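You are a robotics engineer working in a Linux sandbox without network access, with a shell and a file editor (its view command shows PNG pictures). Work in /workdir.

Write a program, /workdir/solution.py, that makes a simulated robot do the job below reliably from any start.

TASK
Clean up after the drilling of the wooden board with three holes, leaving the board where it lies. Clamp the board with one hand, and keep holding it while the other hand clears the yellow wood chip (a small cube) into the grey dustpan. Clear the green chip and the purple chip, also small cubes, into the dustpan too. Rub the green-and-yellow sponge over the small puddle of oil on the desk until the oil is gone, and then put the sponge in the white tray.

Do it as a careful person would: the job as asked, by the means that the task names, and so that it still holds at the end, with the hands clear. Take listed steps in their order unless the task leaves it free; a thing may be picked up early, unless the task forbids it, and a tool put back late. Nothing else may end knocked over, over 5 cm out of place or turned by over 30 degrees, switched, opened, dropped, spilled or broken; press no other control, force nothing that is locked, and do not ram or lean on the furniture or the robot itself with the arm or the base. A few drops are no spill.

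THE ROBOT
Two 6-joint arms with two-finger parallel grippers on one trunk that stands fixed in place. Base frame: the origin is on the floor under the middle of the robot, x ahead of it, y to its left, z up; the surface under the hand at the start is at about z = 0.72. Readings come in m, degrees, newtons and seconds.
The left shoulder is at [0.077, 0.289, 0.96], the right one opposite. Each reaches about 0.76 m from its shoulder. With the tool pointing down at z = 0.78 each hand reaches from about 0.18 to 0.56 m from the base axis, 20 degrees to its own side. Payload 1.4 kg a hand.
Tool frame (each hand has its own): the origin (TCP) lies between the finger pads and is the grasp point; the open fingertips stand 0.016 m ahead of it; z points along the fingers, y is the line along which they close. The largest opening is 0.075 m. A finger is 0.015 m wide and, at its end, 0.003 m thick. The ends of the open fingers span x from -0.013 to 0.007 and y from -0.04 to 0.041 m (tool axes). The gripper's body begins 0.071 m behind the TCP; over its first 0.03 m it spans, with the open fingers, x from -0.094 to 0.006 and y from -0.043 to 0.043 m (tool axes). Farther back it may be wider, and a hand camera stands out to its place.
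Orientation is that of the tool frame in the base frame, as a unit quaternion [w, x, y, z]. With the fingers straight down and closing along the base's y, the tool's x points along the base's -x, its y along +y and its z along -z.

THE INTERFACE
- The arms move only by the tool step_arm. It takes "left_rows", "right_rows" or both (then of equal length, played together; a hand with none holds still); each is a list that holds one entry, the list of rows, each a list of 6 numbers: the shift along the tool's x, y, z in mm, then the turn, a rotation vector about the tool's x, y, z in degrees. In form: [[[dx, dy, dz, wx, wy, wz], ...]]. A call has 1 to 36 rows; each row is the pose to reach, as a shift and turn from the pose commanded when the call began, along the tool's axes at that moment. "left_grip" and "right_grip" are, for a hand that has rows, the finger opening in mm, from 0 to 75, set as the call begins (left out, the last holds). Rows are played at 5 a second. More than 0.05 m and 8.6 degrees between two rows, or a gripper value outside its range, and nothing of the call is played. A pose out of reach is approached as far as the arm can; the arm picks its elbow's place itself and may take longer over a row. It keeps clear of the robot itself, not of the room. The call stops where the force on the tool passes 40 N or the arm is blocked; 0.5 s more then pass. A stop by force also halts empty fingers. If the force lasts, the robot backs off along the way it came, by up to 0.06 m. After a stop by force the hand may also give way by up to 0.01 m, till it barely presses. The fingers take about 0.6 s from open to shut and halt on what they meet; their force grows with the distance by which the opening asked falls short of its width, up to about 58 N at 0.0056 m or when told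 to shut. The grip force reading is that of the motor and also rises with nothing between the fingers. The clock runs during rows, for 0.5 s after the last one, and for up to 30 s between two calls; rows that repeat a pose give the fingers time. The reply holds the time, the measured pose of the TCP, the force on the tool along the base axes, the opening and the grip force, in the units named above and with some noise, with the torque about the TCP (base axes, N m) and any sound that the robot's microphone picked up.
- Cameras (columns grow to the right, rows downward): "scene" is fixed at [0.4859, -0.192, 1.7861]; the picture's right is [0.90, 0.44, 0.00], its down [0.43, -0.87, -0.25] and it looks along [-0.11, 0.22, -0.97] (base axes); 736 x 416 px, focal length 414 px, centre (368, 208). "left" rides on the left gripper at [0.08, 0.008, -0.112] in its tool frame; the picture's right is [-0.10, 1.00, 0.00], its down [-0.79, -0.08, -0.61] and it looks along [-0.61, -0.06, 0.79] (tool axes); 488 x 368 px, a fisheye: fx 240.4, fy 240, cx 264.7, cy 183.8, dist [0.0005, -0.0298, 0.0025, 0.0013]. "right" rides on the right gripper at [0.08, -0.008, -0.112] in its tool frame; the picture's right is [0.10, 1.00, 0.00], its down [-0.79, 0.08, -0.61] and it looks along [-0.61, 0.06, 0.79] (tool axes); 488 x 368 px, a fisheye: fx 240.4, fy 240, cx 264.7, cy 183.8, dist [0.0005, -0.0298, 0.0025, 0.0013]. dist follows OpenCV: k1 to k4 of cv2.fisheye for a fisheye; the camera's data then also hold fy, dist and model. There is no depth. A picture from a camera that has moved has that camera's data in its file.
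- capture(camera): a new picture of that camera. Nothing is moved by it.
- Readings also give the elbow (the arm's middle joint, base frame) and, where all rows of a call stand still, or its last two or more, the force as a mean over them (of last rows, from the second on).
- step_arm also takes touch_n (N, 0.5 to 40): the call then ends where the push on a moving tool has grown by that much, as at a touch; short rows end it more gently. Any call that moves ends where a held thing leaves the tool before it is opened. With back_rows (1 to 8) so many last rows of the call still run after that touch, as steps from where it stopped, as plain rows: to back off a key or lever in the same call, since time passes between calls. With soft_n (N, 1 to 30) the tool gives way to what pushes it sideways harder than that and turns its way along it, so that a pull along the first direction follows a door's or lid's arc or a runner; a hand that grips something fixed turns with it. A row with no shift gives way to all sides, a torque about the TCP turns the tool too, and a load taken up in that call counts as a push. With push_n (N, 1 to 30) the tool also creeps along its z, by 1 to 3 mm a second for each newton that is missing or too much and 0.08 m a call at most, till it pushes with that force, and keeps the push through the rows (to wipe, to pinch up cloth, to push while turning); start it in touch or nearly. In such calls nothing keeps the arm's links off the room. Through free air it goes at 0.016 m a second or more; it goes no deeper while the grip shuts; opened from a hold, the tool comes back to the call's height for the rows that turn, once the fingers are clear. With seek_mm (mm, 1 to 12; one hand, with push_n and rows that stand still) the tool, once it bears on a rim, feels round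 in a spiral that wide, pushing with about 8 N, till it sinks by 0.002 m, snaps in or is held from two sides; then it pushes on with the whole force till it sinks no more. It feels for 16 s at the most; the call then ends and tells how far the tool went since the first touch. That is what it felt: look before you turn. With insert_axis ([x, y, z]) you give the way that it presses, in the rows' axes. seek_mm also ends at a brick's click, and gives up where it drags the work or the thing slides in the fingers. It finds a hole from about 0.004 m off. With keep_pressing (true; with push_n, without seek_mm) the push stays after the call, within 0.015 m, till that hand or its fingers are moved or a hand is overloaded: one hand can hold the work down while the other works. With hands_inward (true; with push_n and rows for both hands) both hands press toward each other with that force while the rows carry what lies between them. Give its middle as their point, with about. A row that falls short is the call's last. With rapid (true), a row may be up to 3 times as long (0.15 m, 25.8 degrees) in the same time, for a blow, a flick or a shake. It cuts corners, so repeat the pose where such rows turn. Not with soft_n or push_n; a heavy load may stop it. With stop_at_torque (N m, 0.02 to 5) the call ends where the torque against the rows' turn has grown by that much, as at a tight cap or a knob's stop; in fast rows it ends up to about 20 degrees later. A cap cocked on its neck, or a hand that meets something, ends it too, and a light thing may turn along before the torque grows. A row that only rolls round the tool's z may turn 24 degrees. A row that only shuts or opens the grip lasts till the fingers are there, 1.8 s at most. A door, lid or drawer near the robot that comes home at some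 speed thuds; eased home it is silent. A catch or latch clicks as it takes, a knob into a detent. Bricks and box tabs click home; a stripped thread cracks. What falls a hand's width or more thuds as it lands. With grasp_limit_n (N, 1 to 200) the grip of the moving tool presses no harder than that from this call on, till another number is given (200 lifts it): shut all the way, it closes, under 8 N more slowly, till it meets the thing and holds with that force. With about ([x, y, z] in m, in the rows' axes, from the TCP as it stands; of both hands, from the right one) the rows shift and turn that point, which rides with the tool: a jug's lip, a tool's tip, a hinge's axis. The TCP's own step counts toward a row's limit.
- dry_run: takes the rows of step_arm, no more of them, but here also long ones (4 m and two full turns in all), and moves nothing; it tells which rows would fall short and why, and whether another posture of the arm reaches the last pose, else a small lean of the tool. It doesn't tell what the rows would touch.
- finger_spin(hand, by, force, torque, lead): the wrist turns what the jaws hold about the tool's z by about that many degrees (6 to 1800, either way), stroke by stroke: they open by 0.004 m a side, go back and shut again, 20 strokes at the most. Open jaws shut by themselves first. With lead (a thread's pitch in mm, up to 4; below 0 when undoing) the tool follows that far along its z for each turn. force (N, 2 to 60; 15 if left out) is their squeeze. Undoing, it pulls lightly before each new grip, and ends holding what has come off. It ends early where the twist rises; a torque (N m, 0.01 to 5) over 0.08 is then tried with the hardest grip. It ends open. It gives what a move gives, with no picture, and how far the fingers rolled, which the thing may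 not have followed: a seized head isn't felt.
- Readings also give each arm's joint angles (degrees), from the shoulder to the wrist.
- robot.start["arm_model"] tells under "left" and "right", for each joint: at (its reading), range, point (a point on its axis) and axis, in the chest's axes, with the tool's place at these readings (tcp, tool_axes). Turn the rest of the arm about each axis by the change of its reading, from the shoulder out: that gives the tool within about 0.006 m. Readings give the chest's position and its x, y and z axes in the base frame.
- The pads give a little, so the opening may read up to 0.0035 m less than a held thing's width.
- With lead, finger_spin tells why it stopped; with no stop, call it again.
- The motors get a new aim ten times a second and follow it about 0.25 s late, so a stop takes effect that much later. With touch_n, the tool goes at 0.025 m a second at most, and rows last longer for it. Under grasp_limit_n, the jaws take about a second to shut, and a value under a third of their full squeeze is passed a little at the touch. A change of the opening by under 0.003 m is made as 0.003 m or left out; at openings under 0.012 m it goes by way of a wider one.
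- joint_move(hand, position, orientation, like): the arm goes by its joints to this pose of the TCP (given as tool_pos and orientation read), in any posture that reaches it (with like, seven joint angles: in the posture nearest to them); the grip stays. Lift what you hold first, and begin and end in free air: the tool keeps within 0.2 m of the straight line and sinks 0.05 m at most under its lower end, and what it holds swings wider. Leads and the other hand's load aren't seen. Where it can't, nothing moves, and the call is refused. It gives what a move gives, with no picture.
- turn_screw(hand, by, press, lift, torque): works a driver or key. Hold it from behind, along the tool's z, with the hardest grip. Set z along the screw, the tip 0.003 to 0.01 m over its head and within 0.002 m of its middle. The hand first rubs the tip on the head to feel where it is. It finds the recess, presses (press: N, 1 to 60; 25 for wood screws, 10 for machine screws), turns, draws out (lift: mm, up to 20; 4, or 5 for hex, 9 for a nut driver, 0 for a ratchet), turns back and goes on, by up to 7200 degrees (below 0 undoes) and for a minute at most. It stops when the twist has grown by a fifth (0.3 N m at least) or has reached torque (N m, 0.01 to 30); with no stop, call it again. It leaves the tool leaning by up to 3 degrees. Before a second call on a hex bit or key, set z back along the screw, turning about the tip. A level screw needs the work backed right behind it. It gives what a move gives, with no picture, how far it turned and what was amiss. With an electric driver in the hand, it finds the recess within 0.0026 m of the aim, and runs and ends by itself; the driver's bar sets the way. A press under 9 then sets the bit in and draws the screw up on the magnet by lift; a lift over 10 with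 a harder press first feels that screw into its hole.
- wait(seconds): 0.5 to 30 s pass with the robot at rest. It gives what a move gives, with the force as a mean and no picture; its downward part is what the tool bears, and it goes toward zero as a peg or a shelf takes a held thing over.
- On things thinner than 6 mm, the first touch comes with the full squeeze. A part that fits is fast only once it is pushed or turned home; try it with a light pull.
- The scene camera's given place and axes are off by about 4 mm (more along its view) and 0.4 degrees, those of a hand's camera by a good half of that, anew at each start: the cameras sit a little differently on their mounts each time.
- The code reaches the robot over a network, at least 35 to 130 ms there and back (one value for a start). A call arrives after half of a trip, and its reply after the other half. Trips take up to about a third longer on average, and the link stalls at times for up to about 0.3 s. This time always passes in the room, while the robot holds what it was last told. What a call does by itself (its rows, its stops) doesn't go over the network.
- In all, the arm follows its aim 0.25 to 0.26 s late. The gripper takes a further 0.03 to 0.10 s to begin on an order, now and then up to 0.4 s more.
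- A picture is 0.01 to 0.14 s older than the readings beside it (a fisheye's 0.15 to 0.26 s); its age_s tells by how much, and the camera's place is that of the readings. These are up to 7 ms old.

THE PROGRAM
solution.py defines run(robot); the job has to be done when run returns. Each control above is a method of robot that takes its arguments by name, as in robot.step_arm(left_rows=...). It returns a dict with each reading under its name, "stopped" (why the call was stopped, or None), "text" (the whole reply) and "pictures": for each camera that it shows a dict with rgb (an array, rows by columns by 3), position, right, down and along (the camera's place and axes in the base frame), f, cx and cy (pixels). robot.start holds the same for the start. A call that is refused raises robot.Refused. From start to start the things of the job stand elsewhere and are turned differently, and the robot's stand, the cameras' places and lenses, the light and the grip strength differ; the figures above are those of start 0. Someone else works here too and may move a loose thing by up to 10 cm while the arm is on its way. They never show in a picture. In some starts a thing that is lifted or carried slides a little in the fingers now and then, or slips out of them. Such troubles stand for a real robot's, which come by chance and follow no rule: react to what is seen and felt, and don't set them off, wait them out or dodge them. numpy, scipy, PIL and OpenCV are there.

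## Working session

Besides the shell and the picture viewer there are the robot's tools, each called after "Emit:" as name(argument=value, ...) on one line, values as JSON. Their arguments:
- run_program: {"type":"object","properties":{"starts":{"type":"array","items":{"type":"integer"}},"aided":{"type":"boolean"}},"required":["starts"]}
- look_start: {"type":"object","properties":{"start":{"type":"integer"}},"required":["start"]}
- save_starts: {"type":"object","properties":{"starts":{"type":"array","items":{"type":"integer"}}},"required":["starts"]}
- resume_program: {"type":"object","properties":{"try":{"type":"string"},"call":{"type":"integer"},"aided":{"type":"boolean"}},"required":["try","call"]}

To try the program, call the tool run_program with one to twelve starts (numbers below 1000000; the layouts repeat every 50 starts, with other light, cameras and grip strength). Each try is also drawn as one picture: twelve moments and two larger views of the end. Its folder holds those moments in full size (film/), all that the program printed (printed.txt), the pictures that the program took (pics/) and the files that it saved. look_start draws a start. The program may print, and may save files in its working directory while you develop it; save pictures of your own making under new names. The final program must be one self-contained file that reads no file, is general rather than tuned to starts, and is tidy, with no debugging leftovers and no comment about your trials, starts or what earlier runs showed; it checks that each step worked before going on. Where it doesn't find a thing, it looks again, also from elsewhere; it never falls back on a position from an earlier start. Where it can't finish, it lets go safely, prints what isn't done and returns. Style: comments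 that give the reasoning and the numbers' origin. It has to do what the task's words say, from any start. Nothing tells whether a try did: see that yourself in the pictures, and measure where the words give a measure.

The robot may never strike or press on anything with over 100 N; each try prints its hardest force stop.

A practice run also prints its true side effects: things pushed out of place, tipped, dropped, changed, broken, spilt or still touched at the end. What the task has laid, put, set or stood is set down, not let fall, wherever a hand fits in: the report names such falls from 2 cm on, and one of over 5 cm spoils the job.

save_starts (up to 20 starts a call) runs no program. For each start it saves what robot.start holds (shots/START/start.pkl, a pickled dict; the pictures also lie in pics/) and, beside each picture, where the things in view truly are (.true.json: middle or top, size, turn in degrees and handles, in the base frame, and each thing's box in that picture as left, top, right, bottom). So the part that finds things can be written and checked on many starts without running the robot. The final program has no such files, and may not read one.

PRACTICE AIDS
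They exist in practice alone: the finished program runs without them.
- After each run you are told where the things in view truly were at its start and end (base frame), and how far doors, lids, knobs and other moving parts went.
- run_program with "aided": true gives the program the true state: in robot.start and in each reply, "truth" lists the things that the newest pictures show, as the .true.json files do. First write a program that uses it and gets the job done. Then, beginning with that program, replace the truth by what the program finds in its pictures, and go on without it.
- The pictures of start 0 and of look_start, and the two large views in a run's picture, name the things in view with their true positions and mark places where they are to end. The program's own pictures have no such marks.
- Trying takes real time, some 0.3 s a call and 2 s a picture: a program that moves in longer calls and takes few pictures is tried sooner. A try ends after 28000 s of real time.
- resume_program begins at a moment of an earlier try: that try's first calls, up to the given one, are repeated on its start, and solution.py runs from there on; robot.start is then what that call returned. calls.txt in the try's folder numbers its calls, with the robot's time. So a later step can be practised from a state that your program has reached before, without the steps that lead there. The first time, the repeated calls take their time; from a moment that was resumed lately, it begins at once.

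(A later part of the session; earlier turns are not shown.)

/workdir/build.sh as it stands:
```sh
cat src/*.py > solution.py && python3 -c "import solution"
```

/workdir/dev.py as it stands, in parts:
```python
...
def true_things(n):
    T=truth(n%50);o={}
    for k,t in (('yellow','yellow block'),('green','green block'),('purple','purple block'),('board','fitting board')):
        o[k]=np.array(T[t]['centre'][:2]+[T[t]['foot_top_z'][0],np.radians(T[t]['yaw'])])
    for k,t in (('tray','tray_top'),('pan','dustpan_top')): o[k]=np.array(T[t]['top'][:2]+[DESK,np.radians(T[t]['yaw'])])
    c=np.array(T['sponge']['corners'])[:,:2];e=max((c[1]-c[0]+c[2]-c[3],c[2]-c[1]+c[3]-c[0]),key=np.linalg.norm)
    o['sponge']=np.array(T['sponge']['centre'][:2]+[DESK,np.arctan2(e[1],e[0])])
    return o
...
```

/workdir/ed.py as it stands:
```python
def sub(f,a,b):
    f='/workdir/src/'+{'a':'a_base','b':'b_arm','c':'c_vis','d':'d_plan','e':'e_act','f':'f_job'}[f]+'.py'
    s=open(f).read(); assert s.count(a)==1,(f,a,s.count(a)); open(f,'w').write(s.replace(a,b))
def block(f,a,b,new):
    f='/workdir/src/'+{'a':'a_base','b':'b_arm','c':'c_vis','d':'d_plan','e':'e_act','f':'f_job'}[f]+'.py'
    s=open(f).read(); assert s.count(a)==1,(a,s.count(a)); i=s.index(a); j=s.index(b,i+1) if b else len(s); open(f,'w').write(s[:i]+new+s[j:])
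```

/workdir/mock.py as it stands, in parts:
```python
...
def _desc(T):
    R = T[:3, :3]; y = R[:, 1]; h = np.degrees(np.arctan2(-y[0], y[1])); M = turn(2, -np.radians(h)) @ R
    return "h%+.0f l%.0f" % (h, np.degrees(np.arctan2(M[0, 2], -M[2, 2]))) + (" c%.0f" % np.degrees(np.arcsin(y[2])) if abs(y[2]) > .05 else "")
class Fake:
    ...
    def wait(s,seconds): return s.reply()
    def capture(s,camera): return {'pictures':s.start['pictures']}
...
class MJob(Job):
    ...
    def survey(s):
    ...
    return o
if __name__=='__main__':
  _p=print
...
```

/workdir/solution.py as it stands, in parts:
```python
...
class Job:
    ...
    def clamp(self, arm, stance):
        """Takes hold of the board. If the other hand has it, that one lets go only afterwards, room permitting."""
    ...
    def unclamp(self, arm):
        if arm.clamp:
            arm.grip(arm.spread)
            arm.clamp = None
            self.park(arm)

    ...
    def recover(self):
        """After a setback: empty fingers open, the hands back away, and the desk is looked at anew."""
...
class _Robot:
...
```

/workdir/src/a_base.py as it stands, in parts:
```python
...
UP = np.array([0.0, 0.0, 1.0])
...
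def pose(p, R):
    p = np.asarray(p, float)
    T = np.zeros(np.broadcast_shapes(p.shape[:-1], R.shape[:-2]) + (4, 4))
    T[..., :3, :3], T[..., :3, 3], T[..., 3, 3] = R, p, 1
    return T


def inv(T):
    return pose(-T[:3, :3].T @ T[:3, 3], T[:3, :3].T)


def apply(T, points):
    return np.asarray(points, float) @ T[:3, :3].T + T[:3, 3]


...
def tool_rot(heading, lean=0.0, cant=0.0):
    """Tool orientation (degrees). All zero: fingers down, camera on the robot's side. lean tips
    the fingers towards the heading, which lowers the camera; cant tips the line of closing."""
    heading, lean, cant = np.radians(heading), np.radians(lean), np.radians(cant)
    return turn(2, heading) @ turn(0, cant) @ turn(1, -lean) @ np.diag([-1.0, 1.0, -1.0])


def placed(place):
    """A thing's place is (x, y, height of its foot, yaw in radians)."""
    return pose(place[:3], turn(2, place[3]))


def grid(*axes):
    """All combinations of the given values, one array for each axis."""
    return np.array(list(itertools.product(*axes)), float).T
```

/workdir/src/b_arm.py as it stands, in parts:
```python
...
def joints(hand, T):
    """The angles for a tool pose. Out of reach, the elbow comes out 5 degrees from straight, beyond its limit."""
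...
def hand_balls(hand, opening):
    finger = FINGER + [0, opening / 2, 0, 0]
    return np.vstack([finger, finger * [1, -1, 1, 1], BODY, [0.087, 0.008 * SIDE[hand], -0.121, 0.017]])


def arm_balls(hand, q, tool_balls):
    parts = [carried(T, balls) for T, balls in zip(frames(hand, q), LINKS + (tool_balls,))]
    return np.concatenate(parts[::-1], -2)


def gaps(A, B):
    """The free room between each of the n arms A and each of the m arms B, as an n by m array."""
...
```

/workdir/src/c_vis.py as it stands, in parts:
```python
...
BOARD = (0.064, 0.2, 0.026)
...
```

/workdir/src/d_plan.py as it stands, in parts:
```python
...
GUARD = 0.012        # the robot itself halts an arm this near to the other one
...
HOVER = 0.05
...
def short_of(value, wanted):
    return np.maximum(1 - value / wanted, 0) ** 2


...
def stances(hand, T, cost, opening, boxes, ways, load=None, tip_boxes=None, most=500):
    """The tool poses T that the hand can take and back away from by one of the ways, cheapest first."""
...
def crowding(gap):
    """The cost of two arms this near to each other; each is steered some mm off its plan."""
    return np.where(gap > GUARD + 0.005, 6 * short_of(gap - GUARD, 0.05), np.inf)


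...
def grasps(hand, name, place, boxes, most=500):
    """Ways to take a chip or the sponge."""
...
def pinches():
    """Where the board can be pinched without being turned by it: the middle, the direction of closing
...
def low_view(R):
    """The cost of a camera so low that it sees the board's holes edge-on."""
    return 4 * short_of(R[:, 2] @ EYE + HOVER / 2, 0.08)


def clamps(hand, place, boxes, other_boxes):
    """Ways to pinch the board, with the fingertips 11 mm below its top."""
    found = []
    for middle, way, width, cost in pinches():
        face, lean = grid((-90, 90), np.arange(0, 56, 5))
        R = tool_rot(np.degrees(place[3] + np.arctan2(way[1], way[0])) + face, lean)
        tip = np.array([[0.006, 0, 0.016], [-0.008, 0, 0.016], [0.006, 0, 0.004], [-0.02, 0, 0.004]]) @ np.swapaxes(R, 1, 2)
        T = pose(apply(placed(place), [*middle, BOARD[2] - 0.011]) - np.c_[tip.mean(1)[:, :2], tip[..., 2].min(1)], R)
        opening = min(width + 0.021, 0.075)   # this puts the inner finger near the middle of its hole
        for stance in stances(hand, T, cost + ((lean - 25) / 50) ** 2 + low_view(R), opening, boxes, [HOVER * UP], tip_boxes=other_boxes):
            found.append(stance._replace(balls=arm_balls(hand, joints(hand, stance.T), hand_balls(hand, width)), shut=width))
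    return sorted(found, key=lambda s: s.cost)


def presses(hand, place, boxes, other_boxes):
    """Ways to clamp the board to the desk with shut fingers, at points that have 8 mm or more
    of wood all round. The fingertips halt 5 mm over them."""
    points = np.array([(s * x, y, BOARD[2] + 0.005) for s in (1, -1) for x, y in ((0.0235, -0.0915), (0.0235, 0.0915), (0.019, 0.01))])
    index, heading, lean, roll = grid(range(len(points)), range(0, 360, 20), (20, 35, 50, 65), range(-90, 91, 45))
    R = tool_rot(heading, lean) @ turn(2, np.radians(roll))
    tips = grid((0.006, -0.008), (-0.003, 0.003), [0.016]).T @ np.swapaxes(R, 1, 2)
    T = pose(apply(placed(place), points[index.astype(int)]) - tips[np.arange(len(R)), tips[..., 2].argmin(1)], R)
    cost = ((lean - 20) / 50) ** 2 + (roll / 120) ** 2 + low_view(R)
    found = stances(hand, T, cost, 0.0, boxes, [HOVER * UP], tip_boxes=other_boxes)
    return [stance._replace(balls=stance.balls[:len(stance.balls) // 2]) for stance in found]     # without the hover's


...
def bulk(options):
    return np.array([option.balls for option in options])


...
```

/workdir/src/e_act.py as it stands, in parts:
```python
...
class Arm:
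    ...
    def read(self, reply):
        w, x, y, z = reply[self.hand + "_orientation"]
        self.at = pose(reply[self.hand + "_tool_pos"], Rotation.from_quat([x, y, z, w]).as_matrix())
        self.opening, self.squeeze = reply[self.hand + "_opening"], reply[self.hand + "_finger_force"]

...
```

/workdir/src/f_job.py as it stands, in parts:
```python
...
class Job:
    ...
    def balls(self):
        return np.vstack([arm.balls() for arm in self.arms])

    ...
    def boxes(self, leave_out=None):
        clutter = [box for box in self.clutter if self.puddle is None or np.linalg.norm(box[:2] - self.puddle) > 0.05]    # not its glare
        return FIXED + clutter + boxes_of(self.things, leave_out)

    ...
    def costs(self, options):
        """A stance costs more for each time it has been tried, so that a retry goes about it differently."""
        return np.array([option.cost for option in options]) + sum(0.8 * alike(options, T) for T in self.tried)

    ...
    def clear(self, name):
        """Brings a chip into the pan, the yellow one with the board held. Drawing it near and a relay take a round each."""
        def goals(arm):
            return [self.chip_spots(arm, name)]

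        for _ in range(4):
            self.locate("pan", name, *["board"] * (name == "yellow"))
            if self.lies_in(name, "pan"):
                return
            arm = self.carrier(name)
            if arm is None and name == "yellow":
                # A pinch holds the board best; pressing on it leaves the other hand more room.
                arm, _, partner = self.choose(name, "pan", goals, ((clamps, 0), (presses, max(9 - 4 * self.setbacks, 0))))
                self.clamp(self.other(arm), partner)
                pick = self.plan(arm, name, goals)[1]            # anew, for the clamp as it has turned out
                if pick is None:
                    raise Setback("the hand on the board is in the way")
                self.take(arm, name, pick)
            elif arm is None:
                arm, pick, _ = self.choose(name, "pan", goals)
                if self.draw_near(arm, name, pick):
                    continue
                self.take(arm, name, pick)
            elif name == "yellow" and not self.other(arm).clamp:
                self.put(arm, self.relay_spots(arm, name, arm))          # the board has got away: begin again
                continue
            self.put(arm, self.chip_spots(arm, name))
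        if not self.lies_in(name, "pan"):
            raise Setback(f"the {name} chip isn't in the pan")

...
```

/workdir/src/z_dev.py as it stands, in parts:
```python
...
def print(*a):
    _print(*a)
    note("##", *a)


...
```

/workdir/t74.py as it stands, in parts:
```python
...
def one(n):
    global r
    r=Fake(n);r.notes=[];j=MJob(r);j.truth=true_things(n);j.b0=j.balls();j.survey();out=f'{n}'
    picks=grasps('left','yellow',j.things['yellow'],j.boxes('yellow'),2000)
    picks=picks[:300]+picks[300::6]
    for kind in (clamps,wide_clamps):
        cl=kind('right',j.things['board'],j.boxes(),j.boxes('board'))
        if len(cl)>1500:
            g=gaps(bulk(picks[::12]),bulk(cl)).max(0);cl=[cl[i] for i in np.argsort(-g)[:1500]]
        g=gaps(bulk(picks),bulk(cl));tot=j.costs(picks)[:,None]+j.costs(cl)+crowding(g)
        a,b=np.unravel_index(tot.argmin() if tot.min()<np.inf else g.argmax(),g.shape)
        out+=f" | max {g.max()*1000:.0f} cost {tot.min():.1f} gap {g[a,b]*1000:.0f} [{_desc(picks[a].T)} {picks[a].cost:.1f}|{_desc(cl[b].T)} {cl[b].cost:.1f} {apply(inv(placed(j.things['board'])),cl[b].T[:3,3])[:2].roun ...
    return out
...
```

View /workdir/v/hard.png

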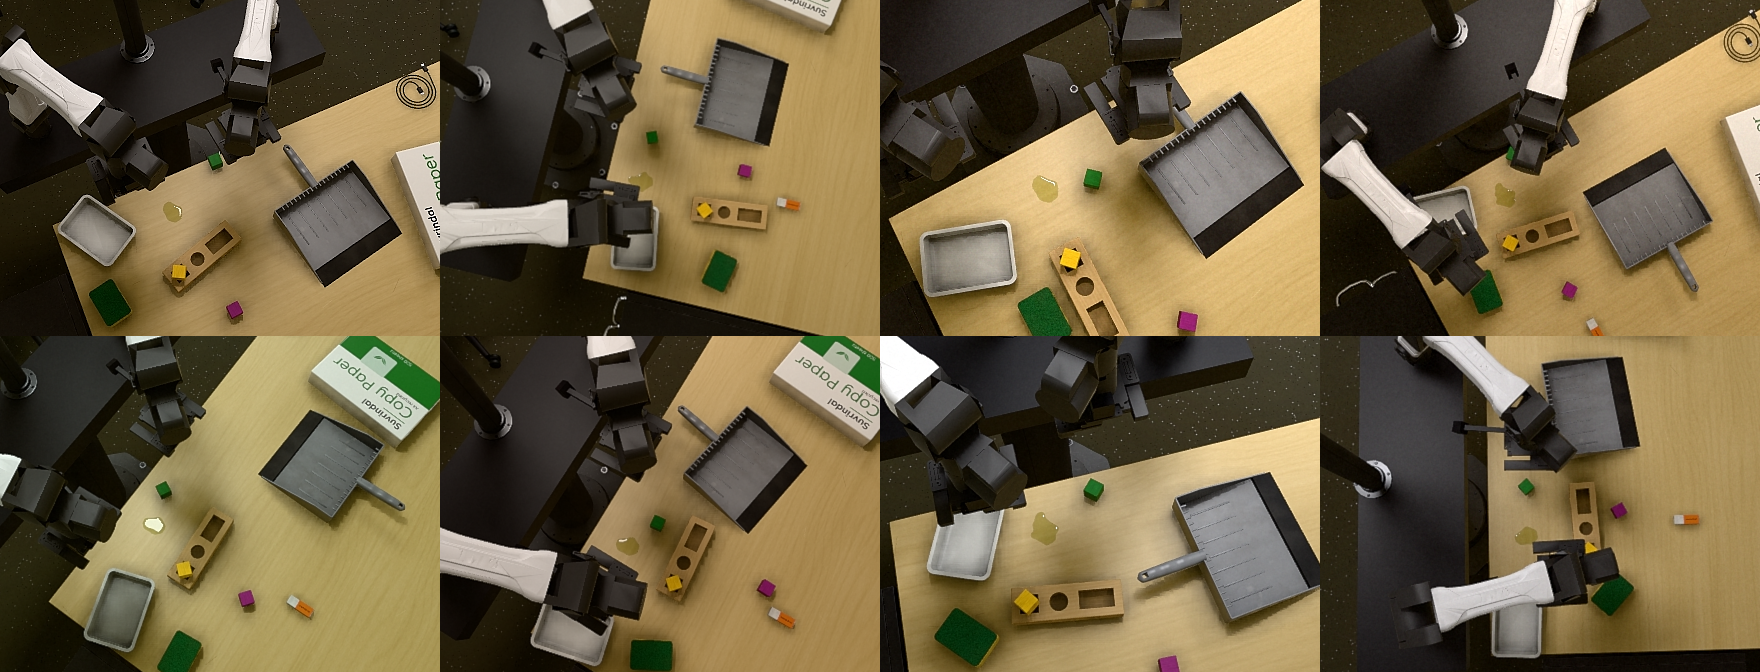

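```bash
cd /workdir && cat > t75.py <<'E'
"""which widening of the pinch set helps"""
import sys
exec(open('mock.py').read().split("if __name__")[0])
from multiprocessing import Pool
def wide(hand,place,boxes,other,skews,cants,leans,depths):
    found=[]
    P=[p for p in pinches() if p[2]<.05]+[((x,y),(1,0),.015,0.3) for x in (-.0245,.0245) for y in (.038,.07)]+[((0,y),(1,0),BOARD[0],.5) for y in (-.092,-.085,-.06,-.03,0,.03,.06,.085,.092)]
    for middle,way,width,cost in P:
        face,skew,lean,cant,depth=grid((-90,90),skews if width<.05 else [0],leans,cants if width<.05 else [c for c in cants if abs(c)<=10],depths)
        R=tool_rot(np.degrees(place[3]+np.arctan2(way[1],way[0]))+face+skew,lean,cant)
        tip=np.array([[0.006,0,0.016],[-0.008,0,0.016],[0.006,0,0.004],[-0.02,0,0.004]])@np.swapaxes(R,1,2)
        T=pose(apply(placed(place),[*middle,BOARD[2]])-depth[:,None]*UP-np.c_[tip.mean(1)[:,:2],tip[...,2].min(1)],R)
        c=cost+((lean-25)/50)**2+low_view(R)+(skew/8)**2+(cant/10)**2+(depth<.01)
        for s in stances(hand,T,c,min(width+.021,.075),boxes,[HOVER*UP],tip_boxes=other,most=5000):
            found.append(s._replace(balls=arm_balls(hand,joints(hand,s.T),hand_balls(hand,width)),shut=width))
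    return found
L=np.arange(0,56,5)
SETS=dict(base=([0],[0],L,[.011]),lean=([0],[0],np.arange(-20,66,5),[.011]),cant=([0],[0,-10,10,-20,20],L,[.011]),skew=([0,-8,8],[0],L,[.011]),both=([0,-8,8],[0,-10,10,-20,20],L,[.011]))
def one(n):
    global r
    r=Fake(n);r.notes=[];j=MJob(r);j.truth=true_things(n);j.b0=j.balls();j.survey();out=f'{n}'
    picks=grasps('left','yellow',j.things['yellow'],j.boxes('yellow'),2000)
    picks=picks[:300]+picks[300::6]
    for k,S in SETS.items():
        cl=wide('right',j.things['board'],j.boxes(),j.boxes('board'),*S)
        if len(cl)>800:
            g=gaps(bulk(picks[::12]),bulk(cl)).max(0);cl=[cl[i] for i in np.argsort(-g)[:800]]
        g=gaps(bulk(picks),bulk(cl));tot=j.costs(picks)[:,None]+j.costs(cl)+crowding(g)
        a,b=np.unravel_index(tot.argmin() if tot.min()<np.inf else g.argmax(),g.shape)
        out+=f" | {k} {tot.min():.1f} g{g[a,b]*1000:.0f}"
        if k=='cant': out+=f" [{_desc(picks[a].T)} {picks[a].cost:.1f}|{_desc(cl[b].T)} {cl[b].cost:.1f} {apply(inv(placed(j.things['board'])),cl[b].T[:3,3])[:2].round(2)}]"
    return out
for o in Pool(2).map(one,[int(a) for a in sys.argv[1:]],1): print(o)
E
export OMP_NUM_THREADS=1 OPENBLAS_NUM_THREADS=1; time python3 t75.py 2 3 4 6 7 12 18 20 22 25 27 28 30 31 33 35 36 37 39 40 44 48 49
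```

```text
2 | base 7.6 g18 | lean 7.6 g18 | cant 7.6 g18 [h+2 l60 3.0|h+62 l25 0.0 [0.02 0.06]] | skew 7.1 g26 | both 7.1 g26
3 | base inf g15 | lean inf g15 | cant 15.8 g19 [h-21 l30 c-10 3.9|h+16 l57 c-20 7.6 [-0.01  0.09]] | skew inf g16 | both 15.8 g19
4 | base 8.6 g20 | lean 7.8 g27 | cant 6.1 g52 [h-36 l55 0.9|h+99 l42 c-20 5.0 [0.01 0.09]] | skew 7.2 g22 | both 5.8 g32
6 | base 12.0 g34 | lean 12.0 g34 | cant 8.6 g28 [h-47 l60 c10 4.9|h+73 l20 c10 1.0 [0.03 0.05]] | skew 9.2 g25 | both 8.6 g28
7 | base 8.2 g21 | lean 6.5 g36 | cant 7.2 g26 [h-53 l55 2.0|h+7 l25 c10 2.0 [0.03 0.06]] | skew 6.5 g26 | both 5.9 g38
12 | base 12.6 g26 | lean 12.6 g26 | cant 12.6 g26 [h-84 l60 2.9|h+36 l55 6.7 [-0.01  0.09]] | skew 12.6 g26 | both 12.6 g26
18 | base 9.3 g25 | lean 8.7 g32 | cant 8.1 g18 [h-50 l55 2.0|h+10 l30 c10 1.4 [0.03 0.06]] | skew 7.1 g26 | both 6.2 g31
20 | base 7.5 g18 | lean 7.5 g18 | cant 7.5 g18 [h-2 l60 2.2|h+35 l30 0.6 [-0.    0.08]] | skew 6.2 g23 | both 5.9 g31
22 | base 12.1 g37 | lean 11.3 g51 | cant 11.8 g47 [h-40 l65 9.7|h+103 l35 c-10 1.6 [-0.01  0.09]] | skew 12.1 g37 | both 11.8 g47
25 | base inf g10 | lean inf g10 | cant 11.7 g20 [h-47 l55 1.5|h+6 l26 c20 5.9 [ 0.02 -0.02]] | skew 9.0 g18 | both 8.6 g21
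27 | base inf g7 | lean inf g7 | cant 13.0 g22 [h-31 l50 3.1|h+89 l50 c-10 6.2 [0.01 0.01]] | skew 9.3 g18 | both 9.3 g18
28 | base inf g15 | lean inf g15 | cant 13.8 g20 [h-12 l55 c10 8.4|h+78 l35 c10 1.1 [0.03 0.04]] | skew 12.8 g24 | both 12.2 g18
30 | base inf g3 | lean inf g3 | cant inf g5 [h-58 l55 c-10 6.1|h+92 l45 c-10 4.9 [-0.  -0.1]] | skew inf g3 | both inf g5
31 | base 9.3 g20 | lean 9.3 g20 | cant 8.1 g30 [h-79 l55 4.0|h+11 l30 c10 1.7 [0.03 0.05]] | skew 7.1 g23 | both 6.7 g27
33 | base 7.4 g37 | lean 7.4 g37 | cant 7.4 g37 [h-55 l60 2.9|h+72 l45 3.0 [0.01 0.01]] | skew 7.4 g37 | both 7.1 g28
35 | base 8.0 g19 | lean 8.0 g19 | cant 8.0 g19 [h-27 l60 3.0|h+3 l10 0.6 [-0.01  0.09]] | skew 8.0 g19 | both 8.0 g19
36 | base 7.5 g24 | lean 7.5 g24 | cant 6.6 g32 [h-46 l55 0.9|h+89 l45 c10 3.5 [0.01 0.01]] | skew 6.9 g19 | both 5.3 g35
37 | base 5.3 g45 | lean 5.3 g45 | cant 4.8 g45 [h-39 l60 2.6|h+96 l35 c-10 1.6 [-0.01  0.09]] | skew 5.3 g45 | both 4.8 g45
39 | base inf g15 | lean inf g15 | cant inf g15 [h+3 l60 c10 8.6|h+93 l35 0.1 [0.02 0.04]] | skew inf g15 | both 18.9 g17
40 | base 11.7 g18 | lean 11.7 g18 | cant 11.7 g18 [h+8 l60 c-10 6.9|h+98 l30 0.2 [0.02 0.05]] | skew 11.7 g18 | both 12.2 g27
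44 | base inf g14 | lean inf g14 | cant 16.7 g18 [h+20 l60 c-10 7.3|h+80 l30 c10 4.7 [ 0.02 -0.02]] | skew 13.7 g17 | both 13.7 g17
48 | base 6.7 g21 | lean 5.4 g33 | cant 4.4 g61 [h-44 l50 0.8|h+91 l45 c-10 3.6 [0.01 0.09]] | skew 5.3 g28 | both 3.8 g55
49 | base 3.8 g45 | lean 3.8 g45 | cant 3.8 g45 [h-46 l60 2.3|h+7 l40 0.9 [0.  0.1]] | skew 3.8 g45 | both 3.8 g45
real	2m58.205s
user	5m36.651s
sys	0m9.790s
```

```bash
cd /workdir && cat src/z_dev.py; ls runs | tail -3; ls runs/$(ls runs | tail -1)
```

```text
# ---- DEV ONLY: logging wrappers
import time as _time
_LOG = open("log.txt", "w", buffering=1)
_print = print


def note(*a):
    _print(*a, file=_LOG)


def print(*a):
    _print(*a)
    note("##", *a)


def _pl(p):
    return "(%.3f %.3f %.3f %.0f)" % (*p[:3], np.degrees(p[3]))


def _desc(T):
    R = T[:3, :3]; y = R[:, 1]; h = np.degrees(np.arctan2(-y[0], y[1])); M = turn(2, -np.radians(h)) @ R
    return "%s h%+.0f l%.0f c%.0f" % (T[:3, 3].round(3), h, np.degrees(np.arctan2(M[0, 2], -M[2, 2])), np.degrees(np.arcsin(y[2])))


class _Robot:
    def __init__(self, robot):
        self.r, self.start, self.Refused, self.n, self.last = robot, robot.start, robot.Refused, 0, robot.start

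    def __getattr__(self, name):
        def call(**k):
            self.n += 1
            out = getattr(self.r, name)(**k)
            if name != "capture":
                self.last = out
            else:
                note(f"  [{self.n}] capture {k['camera']}")
            return out
        return call


def _wrap(cls, name, after=None, before=None):
    f = getattr(cls, name)

    def g(self, *a, **k):
        if before:
            before(self, *a, **k)
        t = _time.process_time()
        out = f(self, *a, **k)
        self._dt = _time.process_time() - t
        if after:
            after(self, out, *a, **k)
        return out
    setattr(cls, name, g)


def _line(arm, n, e, out, o=()):
    r, h = arm.robot.last, arm.hand
    note(f"  [{arm.robot.n}] {r['clock']:.1f} {h[0]} n{n} at {np.round(arm.at[:3, 3], 3)} {e} "
         f"F {np.round(r[h + '_wrist_force'], 0)} o {arm.opening * 1000:.1f} g {arm.squeeze} {[k for k in o if k != 'insert_axis'] or ''} {(out or '')[:60]}")
    if "out of reach" in r["text"] or out and "left the tool" not in out:
        note("TEXT", " | ".join(l for l in r["text"].split("\n") if "reach" in l or "stop" in l or h + "_joint" in l or "sound" in l)[:400])
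    for l in r["text"].split("\n"):
        if "sound" in l or "heard" in l:
            note("SOUND", l)


def _play(arm, out, poses, opening, gain):
    _line(arm, len(poses), f"e {((arm.at - poses[-1])[:3, 3] * 1000).round(1)} {apart(arm.at, poses[-1])[1]:.1f}", out)


def _step(arm, out, rows, opening=None, **o):
    if o:
        _line(arm, len(rows), "", out, o)


def _find(view, out, name, things, expected=None, least=0):
    if view.tool is not None:
        if out is None:
            note("sight", name, "NONE", getattr(view, "_share", None))
        elif expected is not None:
            d = out[0] - expected; per = SYMMETRY[name]
            note("sight", name, (d[:3] * 1000).round(1), "%.1f" % ((np.degrees(d[3]) + per / 2) % per - per / 2), "dz %.1f" % ((out[1] @ inv(view.T) @ view.tool - view.tool)[2, 3] * 1000),
                 "tilt", np.degrees(rotvec(out[1][:3, :3] @ view.T[:3, :3].T)).round(1)[:2], "share %.2f" % view._share)


_wrap(Arm, "play", _play)
_wrap(Arm, "step", _step)
_wrap(Arm, "bear_down", lambda arm, out, f: _line(arm, 0, "BEAR lead %s" % np.degrees(arm.lead).round(1), None))
_wrap(Job, "draw_near", lambda j, out, arm, name, st: out and note("DRAWN", name))
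_wrap(View, "fit", lambda v, out, *a: setattr(v, "_share", out[0]))
_wrap(View, "find", _find)
_wrap(Job, "survey", lambda j, out: note("survey", " ".join(k[:3] + _pl(v) for k, v in j.things.items()), "unseen", set(THINGS) - set(out), "oil", j.puddle, "clutter", len(j.clutter)))
_wrap(Job, "plan", lambda j, out, arm, name, *a: note("plan", arm.hand, name, "%.1f" % out[0], "%.1fs" % j._dt, out[1] and ("pick %.1f %s" % (out[1].cost, _desc(out[1].T))),
      out[2] and "partner %.1f %s gap %.0f" % (out[2].cost, _desc(out[2].T), 1000 * gaps(out[1].balls[None], out[2].balls[None])[0, 0])))
_route = route


def route(*a):
    t = _time.process_time()
    out = _route(*a)
    if len(a) == 7 and (out is None or _time.process_time() - t > 1):
        note("route", a[0], a[6], out and len(out), "%.1fs" % (_time.process_time() - t))
    return out


_wrap(Job, "approach", lambda j, out, arm, name, st: note("arrived", name))
_wrap(Job, "put", None, lambda j, arm, spots: note("put", arm.hand, arm.load))
_wrap(Job, "oil_left", lambda j, out, *a: note("oil", len(out), "open %.2f" % sample(j.scene.bare(j.things).astype(np.float32), j.scene.project(np.c_[j.puddle + 0.04 * turn(2, YAWS)[:, :2, 0], 0 * YAWS + DESK])).mean(), len(out) and ((out.min(0) - j.puddle).round(3), (out.max(0) - j.puddle).round(3))))


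def run(robot):
    Job(_Robot(robot)).run()


_wrap(Job, "recover", None, lambda j: note("RECOVER", j.setbacks))
040_start512
040_start513
040_start514
calls.txt
film
film.png
log.txt
pics
printed.txt
solution.py
```

```bash
cd /workdir && cat > devsrc/skew.py <<'E'

def run(robot):
    R_ = _Robot(robot); j = Job(R_); j.survey(); arm = j.arms[1]
    def truth(tag):
        t = robot.capture(camera="scene")["truth"]
        t = t if isinstance(t, list) else t.get("things", t)
        print(tag, *[f"{x['name'][:12]} {np.round(x.get('middle', x.get('top')), 4)} {x.get('turn')}" for x in t if 'board' in x['name'] or 'yellow wood' in x['name'] or 'yellow chip' in x['name']], f"o {arm.opening*1000:.1f} g {arm.squeeze}")
    print(str(robot.capture(camera="scene")["truth"])[:600])
    for skew, cant in [(0, 0), (8, 0), (-8, 0), (0, 10), (0, -10), (0, 20), (0, -20)]:
        j.survey(); place = j.things["board"]; found = []
        for middle, way, width, cost in pinches()[:6]:
            face, lean = grid((-90, 90), np.arange(20, 46, 5))
            R = tool_rot(np.degrees(place[3] + np.arctan2(way[1], way[0])) + face + skew, lean, cant + 0 * lean)
            tip = np.array([[0.006, 0, 0.016], [-0.008, 0, 0.016], [0.006, 0, 0.004], [-0.02, 0, 0.004]]) @ np.swapaxes(R, 1, 2)
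            T = pose(apply(placed(place), [*middle, BOARD[2] - 0.011]) - np.c_[tip.mean(1)[:, :2], tip[..., 2].min(1)], R)
            for s in stances(arm.hand, T, cost + ((lean - 30) / 50) ** 2, width + 0.021, j.boxes(), [HOVER * UP], tip_boxes=j.boxes("board")):
                found.append(s._replace(shut=width))
        if not found:
            print("none", skew, cant); continue
        s = min(found, key=lambda s: s.cost)
        truth(f"before {skew} {cant} {_desc(s.T)}")
        try:
            j.clamp(arm, s); robot.wait(seconds=20); arm.read(robot.wait(seconds=0.5)); truth("   held")
            j.unclamp(arm); truth("   free")
        except Setback as why:
            print(why); j.recover()
E
cat src/*.py devsrc/skew.py > solution.py; python3 -c "import solution"; python3 -c "
import json;print(json.dumps(json.load(open('shots/1/pics/000_scene.true.json')))[:900])"
```

```text
{"time_s": 0.0, "things": [{"name": "fitting board", "centre": [0.48, 0.01, 0.733], "size": [0.064, 0.2, 0.026], "yaw": 180.0, "tilt": 0, "foot_top_z": [0.72, 0.746], "box": [359, 127, 441, 169]}, {"name": "yellow block", "centre": [0.48, 0.08, 0.761], "size": [0.03, 0.03, 0.03], "yaw": -135.0, "tilt": 0, "foot_top_z": [0.746, 0.776], "box": [364, 132, 381, 150]}, {"name": "dustpan", "top": [0.525, 0.286, 0.725], "size": [0.143, 0.202], "yaw": -164.0}, {"name": "green block", "centre": [0.387, 0.086, 0.735], "size": [0.03, 0.03, 0.03], "yaw": 26.0, "tilt": 0, "foot_top_z": [0.72, 0.75], "box": [356, 170, 370, 185]}, {"name": "purple block", "centre": [0.548, 0.071, 0.735], "size": [0.03, 0.03, 0.03], "yaw": -125.0, "tilt": 0, "foot_top_z": [0.72, 0.75], "box": [373, 108, 390, 126]}, {"name": "sponge", "centre": [0.593, -0.066, 0.736], "corners": [[0.604, -0.119, 0.723], [0.637, -0.036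, 0
```

```bash
cd /workdir && python3 - <<'E'
s=open('devsrc/skew.py').read()
a=s.index('        print(tag');b=s.index('    for skew')
s=s[:a]+'''        print(tag, *[f"{x['centre']} y{x['yaw']} t{x['tilt']}" for x in t if x['name'] in ('fitting board', 'yellow block')], f"o {arm.opening*1000:.1f} g {arm.squeeze}")
'''+s[b:]
open('devsrc/skew.py','w').write(s)
E
cat src/*.py devsrc/skew.py > solution.py; python3 -c "import solution"
```

```text
(no output)
```

Emit:
run_program(starts=[1], aided=true)

```text
start 1: the program ran to its end; ended at 337 s after 138 calls; force stops 0; side effects: none; picture: runs/041_start1/film.png
truly, at the start (base frame, m): fitting board middle [0.48, 0.01, 0.733], turned 180.0 degrees; yellow block middle [0.48, 0.08, 0.761], turned -135.0 degrees; dustpan top [0.525, 0.286, 0.725], turned -164.0 degrees; green block middle [0.387, 0.086, 0.735], turned 26.0 degrees; purple block middle [0.548, 0.071, 0.735], turned -125.0 degrees; sponge middle [0.593, -0.066, 0.736]; tray top [0.309, -0.205, 0.724], turned -94.0 degrees; sorting tray middle [0.309, -0.205, 0.736], turned -94.0 degrees; dustpan middle [0.562, 0.297, 0.752], turned -164.0 degrees
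truly, at the end (base frame, m): fitting board middle [0.477, 0.011, 0.733], turned 179.0 degrees; yellow block middle [0.485, 0.082, 0.761], turned -134.0 degrees; dustpan top [0.525, 0.286, 0.725], turned -164.0 degrees; green block middle [0.387, 0.086, 0.735], turned 26.0 degrees; purple block middle [0.548, 0.071, 0.735], turned -125.0 degrees; sponge middle [0.593, -0.066, 0.736]; tray top [0.309, -0.205, 0.724], turned -94.0 degrees; USB cable middle [0.311, 0.71, 0.722]; sorting tray middle [0.309, -0.205, 0.736], turned -94.0 degrees; USB cable connector middle [0.316, 0.72, 0.723], turned 0.0 degrees; USB cable connector middle [0.257, 0.768, 0.723], turned 180.0 degrees; dustpan middle [0.562, 0.297, 0.752], turned -164.0 degrees; ream of paper middle [0.62, 0.62, 0.746], turned 170.0 degrees
before 0 0 [ 0.507 -0.044  0.752] h+90 l30 c0 [0.48, 0.01, 0.733] y180.0 t0 [0.48, 0.08, 0.761] y-135.0 t0 o 75.1 g 0.0
   held [0.479, 0.01, 0.733] y180.0 t1 [0.48, 0.08, 0.761] y-135.0 t1 o 14.8 g 18.4
   free [0.479, 0.01, 0.733] y180.0 t0 [0.48, 0.08, 0.761] y-135.0 t0 o 35.9 g 0.1
before 8 0 [ 0.504 -0.038  0.752] h+98 l30 c0 [0.479, 0.01, 0.733] y180.0 t0 [0.48, 0.08, 0.761] y-135.0 t0 o 35.9 g 0.1
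   held [0.473, 0.007, 0.733] y-172.0 t0 [0.469, 0.078, 0.761] y-127.0 t0 o 14.8 g 18.0
   free [0.473, 0.007, 0.733] y-172.0 t0 [0.469, 0.078, 0.761] y-127.0 t0 o 35.9 g 0.1
before -8 0 [ 0.502 -0.037  0.752] h+90 l30 c0 [0.473, 0.007, 0.733] y-172.0 t0 [0.469, 0.078, 0.761] y-127.0 t0 o 35.9 g 0.1
   held [0.477, 0.011, 0.733] y180.0 t1 [0.484, 0.082, 0.761] y-134.0 t1 o 14.8 g 17.4
   free [0.477, 0.011, 0.733] y180.0 t0 [0.484, 0.082, 0.761] y-134.0 t0 o 35.9 g 0.0
before 0 10 [ 0.452 -0.036  0.752] h+90 l30 c10 [0.477, 0.011, 0.733] y180.0 t0 [0.484, 0.082, 0.761] y-134.0 t0 o 35.9 g 0.0
   held [0.476, 0.011, 0.733] y179.0 t1 [0.485, 0.082, 0.761] y-134.0 t1 o 16.6 g 17.8
   free [0.476, 0.011, 0.733] y179.0 t0 [0.484, 0.082, 0.761] y-134.0 t0 o 36.6 g 0.0
before 0 -10 [ 0.498 -0.037  0.752] h+90 l30 c-10 [0.476, 0.011, 0.733] y179.0 t0 [0.484, 0.082, 0.761] y-134.0 t0 o 36.6 g 0.0
   held [0.476, 0.011, 0.733] y179.0 t0 [0.485, 0.082, 0.761] y-134.0 t0 o 16.3 g 15.5
   free [0.476, 0.011, 0.733] y179.0 t0 [0.485, 0.082, 0.761] y-134.0 t0 o 36.3 g 0.0
before 0 20 [ 0.452 -0.045  0.751] h+89 l32 c20 [0.476, 0.011, 0.733] y179.0 t0 [0.485, 0.082, 0.761] y-134.0 t0 o 36.3 g 0.0
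   held [0.475, 0.011, 0.733] y179.0 t1 [0.484, 0.082, 0.761] y-135.0 t1 o 18.9 g 16.2
   free [0.475, 0.011, 0.733] y179.0 t0 [0.484, 0.082, 0.761] y-135.0 t0 o 35.5 g 0.1
before 0 -20 [ 0.495 -0.037  0.751] h+89 l32 c-20 [0.475, 0.011, 0.733] y179.0 t0 [0.484, 0.082, 0.761] y-135.0 t0 o 35.5 g 0.1
   held [0.477, 0.011, 0.733] y179.0 t0 [0.485, 0.082, 0.761] y-134.0 t0 o 18.5 g 16.0
   free [0.477, 0.011, 0.733] y179.0 t0 [0.485, 0.082, 0.761] y-134.0 t0 o 35.5 g 0.2
```

```bash
cd /workdir && python3 - <<'E'
s=open('t75.py').read()
a=s.index('SETS=');b=s.index('def one')
s=s[:a]+"SETS=dict(cant=([0],[0,-10,10,-20,20,-30,30,-40,40,-50,50],np.arange(-20,71,5),[.011]))\n"+s[b:]
s=s.replace("(cant/10)**2","(cant/20)**2").replace("if len(cl)>800:\n            g=gaps(bulk(picks[::12]),bulk(cl)).max(0);cl=[cl[i] for i in np.argsort(-g)[:800]]","if len(cl)>800:\n            P=picks[::8];g=(j.costs(P)[:,None]+j.costs(cl)+6*short_of(gaps(bulk(P),bulk(cl))-GUARD,.05)).min(0);cl=[cl[i] for i in np.argsort(g)[:800]]")
open('t76.py','w').write(s)
E
export OMP_NUM_THREADS=1 OPENBLAS_NUM_THREADS=1; time python3 t76.py 2 3 4 6 7 12 18 20 22 25 27 28 30 31 33 35 36 37 39 40 44 48 49
```

```text
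2 | cant 7.5 g27 [h+2 l60 3.0|h-28 l16 c20 1.5 [-0.01  0.09]]
3 | cant 11.8 g26 [h-104 l45 c10 4.4|h+16 l54 c-30 4.3 [-0.01  0.09]]
4 | cant 3.1 g52 [h-36 l55 0.9|h+99 l42 c-20 2.0 [0.01 0.09]]
6 | cant 7.9 g28 [h-47 l60 c10 4.9|h+73 l20 c10 0.3 [0.03 0.05]]
7 | cant 4.2 g49 [h-30 l50 1.3|h+97 l42 c-20 2.4 [0.01 0.09]]
12 | cant 9.7 g21 [h-84 l60 2.9|h+126 l17 c-30 2.8 [-0.03  0.06]]
18 | cant 5.3 g45 [h-27 l55 1.3|h+100 l44 c-30 3.3 [0.01 0.09]]
20 | cant 6.5 g22 [h-18 l55 1.3|h+35 l26 c20 1.4 [0.03 0.05]]
22 | cant 10.9 g54 [h-32 l65 9.2|h+103 l32 c-20 1.5 [-0.01  0.1 ]]
25 | cant 8.0 g29 [h-39 l55 1.2|h+6 l28 c30 4.3 [ 0.03 -0.02]]
27 | cant 11.7 g21 [h-38 l45 1.0|h+89 l48 c-40 6.6 [0.01 0.09]]
28 | cant 11.4 g18 [h-42 l60 3.6|h+78 l42 c20 3.1 [0.03 0.06]]
30 | cant inf g5 [h-58 l55 c-10 6.1|h+92 l45 c-10 4.1 [-0.  -0.1]]
31 | cant 6.2 g35 [h-34 l55 1.0|h+101 l39 c-30 3.5 [0.01 0.09]]
33 | cant 4.5 g52 [h-63 l55 0.9|h+72 l42 c-20 3.4 [0.01 0.09]]
35 | cant 7.7 g19 [h-27 l60 3.0|h+93 l20 c10 0.3 [0.03 0.06]]
36 | cant 4.0 g37 [h-54 l55 1.2|h-1 l16 c20 1.3 [0.03 0.05]]
37 | cant 4.1 g45 [h-39 l60 2.6|h+96 l35 c-10 0.9 [-0.01  0.09]]
39 | cant inf g15 [h+63 l-20 c-10 8.9|h+93 l7 c-40 8.3 [-0.03  0.07]]
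40 | cant 11.7 g18 [h+8 l60 c-10 6.9|h+98 l30 0.2 [0.02 0.05]]
44 | cant 15.9 g18 [h+20 l60 c-10 7.3|h+80 l30 c10 4.0 [ 0.02 -0.02]]
48 | cant 2.8 g59 [h-44 l50 0.9|h-89 l-5 c20 1.9 [-0.    0.09]]
49 | cant 3.5 g45 [h-38 l60 1.9|h+97 l35 c-10 0.9 [-0.01  0.09]]
real	1m19.003s
user	2m27.342s
sys	0m6.477s
```

```bash
cd /workdir && cp -r src old/src_040 && python3 - <<'E'
from ed import *
block('d','def clamps(','def presses(','''def clamps(hand, place, boxes, other_boxes):
    """Ways to pinch the board, with the fingertips 11 mm below its top. The hand has to be square to the wall,
    or it would turn the board; but on a thin wall it may be canted to make room, and the board stays flat."""
    found = []
    for middle, way, width, cost in pinches():
        face, lean, cant = grid((-90, 90), range(0, 56, 5), range(-30, 31, 10) if width < 0.03 else [0])
        R = tool_rot(np.degrees(place[3] + np.arctan2(way[1], way[0])) + face, lean, cant)
        tip = np.array([[0.006, 0, 0.016], [-0.008, 0, 0.016], [0.006, 0, 0.004], [-0.02, 0, 0.004]]) @ np.swapaxes(R, 1, 2)
        T = pose(apply(placed(place), [*middle, BOARD[2] - 0.011]) - np.c_[tip.mean(1)[:, :2], tip[..., 2].min(1)], R)
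        opening = min(width + 0.021, 0.075)   # this puts the inner finger near the middle of its hole
        cost = cost + ((lean - 25) / 50) ** 2 + (cant / 20) ** 2 + low_view(R)
        for stance in stances(hand, T, cost, opening, boxes, [HOVER * UP], tip_boxes=other_boxes):
            shut = width + 0.011 * abs(stance.T[2, 1])           # canted, one finger bears at its tip, the other 11 mm higher
            found.append(stance._replace(balls=arm_balls(hand, joints(hand, stance.T), hand_balls(hand, shut)), shut=shut))
    return sorted(found, key=lambda s: s.cost)


''')
sub('f','max(9 - 4 * self.setbacks, 0)','max(12 - 4 * self.setbacks, 0)')
E
export OMP_NUM_THREADS=1 OPENBLAS_NUM_THREADS=1; (python3 mock.py 1 2 3 4 6 7 12 18 20 22 25 27 > m0.txt &  python3 mock.py 28 30 31 33 35 36 37 39 40 44 48 49 > m1.txt; wait); cat m0.txt m1.txt | cut -c1-230
```

```text
1 l:yel 0.8 gap57 [h+90 l35] | l:gre 0.6 | l:pur 1.2 | r:spo 1.5 | look[ 0.47 -0.07  0.82] | ok  8s
2 l:yel 8.5 h+2 l60 s26 gap18 [h+62 l25] 8s | route0.042! 1s | l:gre 0.7 | l:pur 4.2 h-30 l45 s18 | r:pur 2.4 | @[ 0.3  -0.18] | l:pur 1.1 | r:spo 1.2 | look[ 0.47 -0.15  0.82] | ok ['purple'] 15s
3 l:yel 11.7 h-104 l40 c10 s16 gap39 [h+16 l59 c-30] | l:gre 0.6 | l:pur 4.8 h-42 l50 s29 | r:pur 2.5 | @[0.39 0.12] | l:pur 0.6 | r:spo 1.2 | look[0.38 0.05 0.82] | ok ['purple'] 13s
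4 l:yel 3.8 h-36 l55 s285 gap52 [h+99 l42 c-20] | l:gre 0.6 | l:pur 0.8 | r:spo 1.2 | look[0.46 0.01 0.82] | ok  4s
6 l:yel 8.8 h-47 l60 c10 s59 gap28 [h+73 l20 c10] | route0.042! 1s | l:gre 0.6 | l:pur 1.1 | r:spo 2.9 | look[0.36 0.05 0.82] | ok  11s
7 l:yel 4.6 h-30 l50 s143 gap49 [h+97 l42 c-20] | l:gre 0.6 | l:pur 1.2 | r:spo 1.4 | look[0.33 0.04 0.82] | ok  5s
12 l:yel 10.5 h-84 l60 s23 gap21 [h+126 l17 c-30] | l:gre 0.6 | l:pur 5.8 h-32 l50 s14 | r:pur 3.9 h+21 l40 s10 | @[ 0.42 -0.06] | l:pur 0.6 | r:spo 1.2 | look[0.34 0.04 0.82] | ok ['purple'] 12s
18 l:yel 6.0 h-27 l55 s171 gap45 [h+100 l44 c-30] | l:gre 0.6 | l:pur 0.9 | r:spo 1.2 | look[ 0.45 -0.03  0.82] | ok  5s
20 l:yel 7.1 h-25 l55 s163 gap26 [h+35 l26 c20] | l:gre 2.2 | l:pur 2.3 | r:spo 1.2 | look[0.42 0.05 0.82] | ok  7s
22 l:yel 12.1 h-32 l65 s11 gap54 [h+103 l32 c-20] | l:gre 0.6 | l:pur 4.0 h+19 l50 s21 | r:spo 6.0 h+32 l35 s35 | l:spo inf | DRAW 60 -35 | r:spo 1.3 | look[0.39 0.04 0.82] | ok  3s
25 l:yel 8.7 h-39 l55 s21 gap29 [h+6 l28 c30] | l:gre 0.6 | l:pur 4.8 h-10 l50 c-10 s15 | r:pur 3.0 | @[ 0.51 -0.03] | l:pur 0.6 | r:spo 6.0 h+33 l35 s45 | l:spo inf | DRAW 60 -35 | r:spo 1.2 | look[0.44 0.05 0.82] | ok ['purple']
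27 l:yel 12.7 h-31 l50 s109 gap22 [h+89 l50 c-10] | l:gre 0.6 | l:pur 9.7 h-41 l55 c10 s8 | r:pur inf | DRAW 60 0 | l:pur 3.1 h-33 l50 s23 | r:spo 1.4 | look[0.46 0.08 0.82] | ok  3s
28 l:yel 17.7 h-49 l55 c10 s142 gap19 [h+78 l49 c30] | l:yel 3.4 h-57 l50 s118 gap38 [h-30 l0 c50] | PRESS | l:gre 0.6 | l:pur 4.5 h-43 l45 s10 | r:pur 2.3 | r:spo 1.2 | look[0.35 0.09 0.82] | ok  16s
30 l:yel inf | l:yel 3.4 h-43 l45 s42 gap37 [h-10 l0 c50] | PRESS | l:gre 0.8 | l:pur 23.0 h-54 l63 c30 s11 | r:pur 3.3 h+43 l50 s29 | @[0.42 0.09] | l:pur 0.8 | r:spo 6.0 h-40 l35 s54 | l:spo inf | DRAW 40 35 | r:spo 1.3 | look[ 
31 l:yel 6.9 h-34 l55 s71 gap35 [h+101 l39 c-30] | l:gre 0.6 | l:pur 1.1 | r:spo 1.2 | look[ 0.46 -0.2   0.82] | ok  5s
33 l:yel 5.2 h-63 l55 s141 gap52 [h+72 l42 c-20] | l:gre 0.8 | l:pur 3.5 h+10 l50 s17 | r:spo 1.3 | look[0.44 0.05 0.82] | ok  3s
35 l:yel 8.6 h-27 l60 s104 gap19 [h+93 l20 c10] | route0.042! 1s | route0.042! 1s | l:gre 0.6 | l:pur 1.3 | r:spo 1.2 | look[0.31 0.02 0.82] | ok  12s
36 l:yel 4.6 h-54 l55 s219 gap38 [h-1 l16 c20] | l:gre 0.7 | l:pur 7.0 h-19 l45 c-10 s27 | r:pur 10.5 h+11 l40 c10 s16 | r:spo 1.9 | look[ 0.46 -0.01  0.82] | ok  6s
37 l:yel 5.0 h-39 l60 s14 gap45 [h+96 l35 c-10] | l:gre 0.7 | l:pur 0.7 | r:spo 1.3 | look[ 0.56 -0.13  0.82] | ok  4s
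39 l:yel inf | l:yel 3.3 h-42 l45 s91 gap37 [h-10 l0 c50] | PRESS | l:gre 0.6 | l:pur 7.7 h-19 l50 c-10 s6 | r:pur 9.2 h+41 l50 c-10 s13 | r:spo 1.2 | look[0.39 0.05 0.82] | ok  12s
40 l:yel 11.3 h-119 l35 c10 s24 gap35 [h+8 l55 c-10] | l:gre 0.6 | l:pur 1.3 | r:spo 2.1 | look[ 0.46 -0.06  0.81] | ok  7s
44 l:yel inf | l:yel 3.4 h-55 l40 s84 gap35 [h-10 l0 c50] | PRESS | l:gre 0.6 | l:pur 5.4 h-12 l30 s9 | r:pur 18.4 h+71 l57 c-20 s3 | DRAW 60 0 | l:pur 0.9 | r:spo 1.4 | look[ 0.44 -0.12  0.82] | ok  11s
48 l:yel 3.7 h-44 l55 s152 gap49 [h+91 l21 c-20] | l:gre 0.6 | l:pur 0.8 | r:spo 2.1 | look[0.38 0.04 0.82] | ok  6s
49 l:yel 4.4 h-38 l60 s23 gap45 [h+97 l35 c-10] | l:gre 0.7 | l:pur 10.2 h-9 l55 c-10 s22 | r:pur 3.7 h+21 l35 s20 | @[0.39 0.06] | l:pur 0.9 | r:spo 1.2 | look[ 0.41 -0.    0.82] | ok ['purple'] 8s
```

```bash
cd /workdir && sh build.sh
```

```text
(no output)
```

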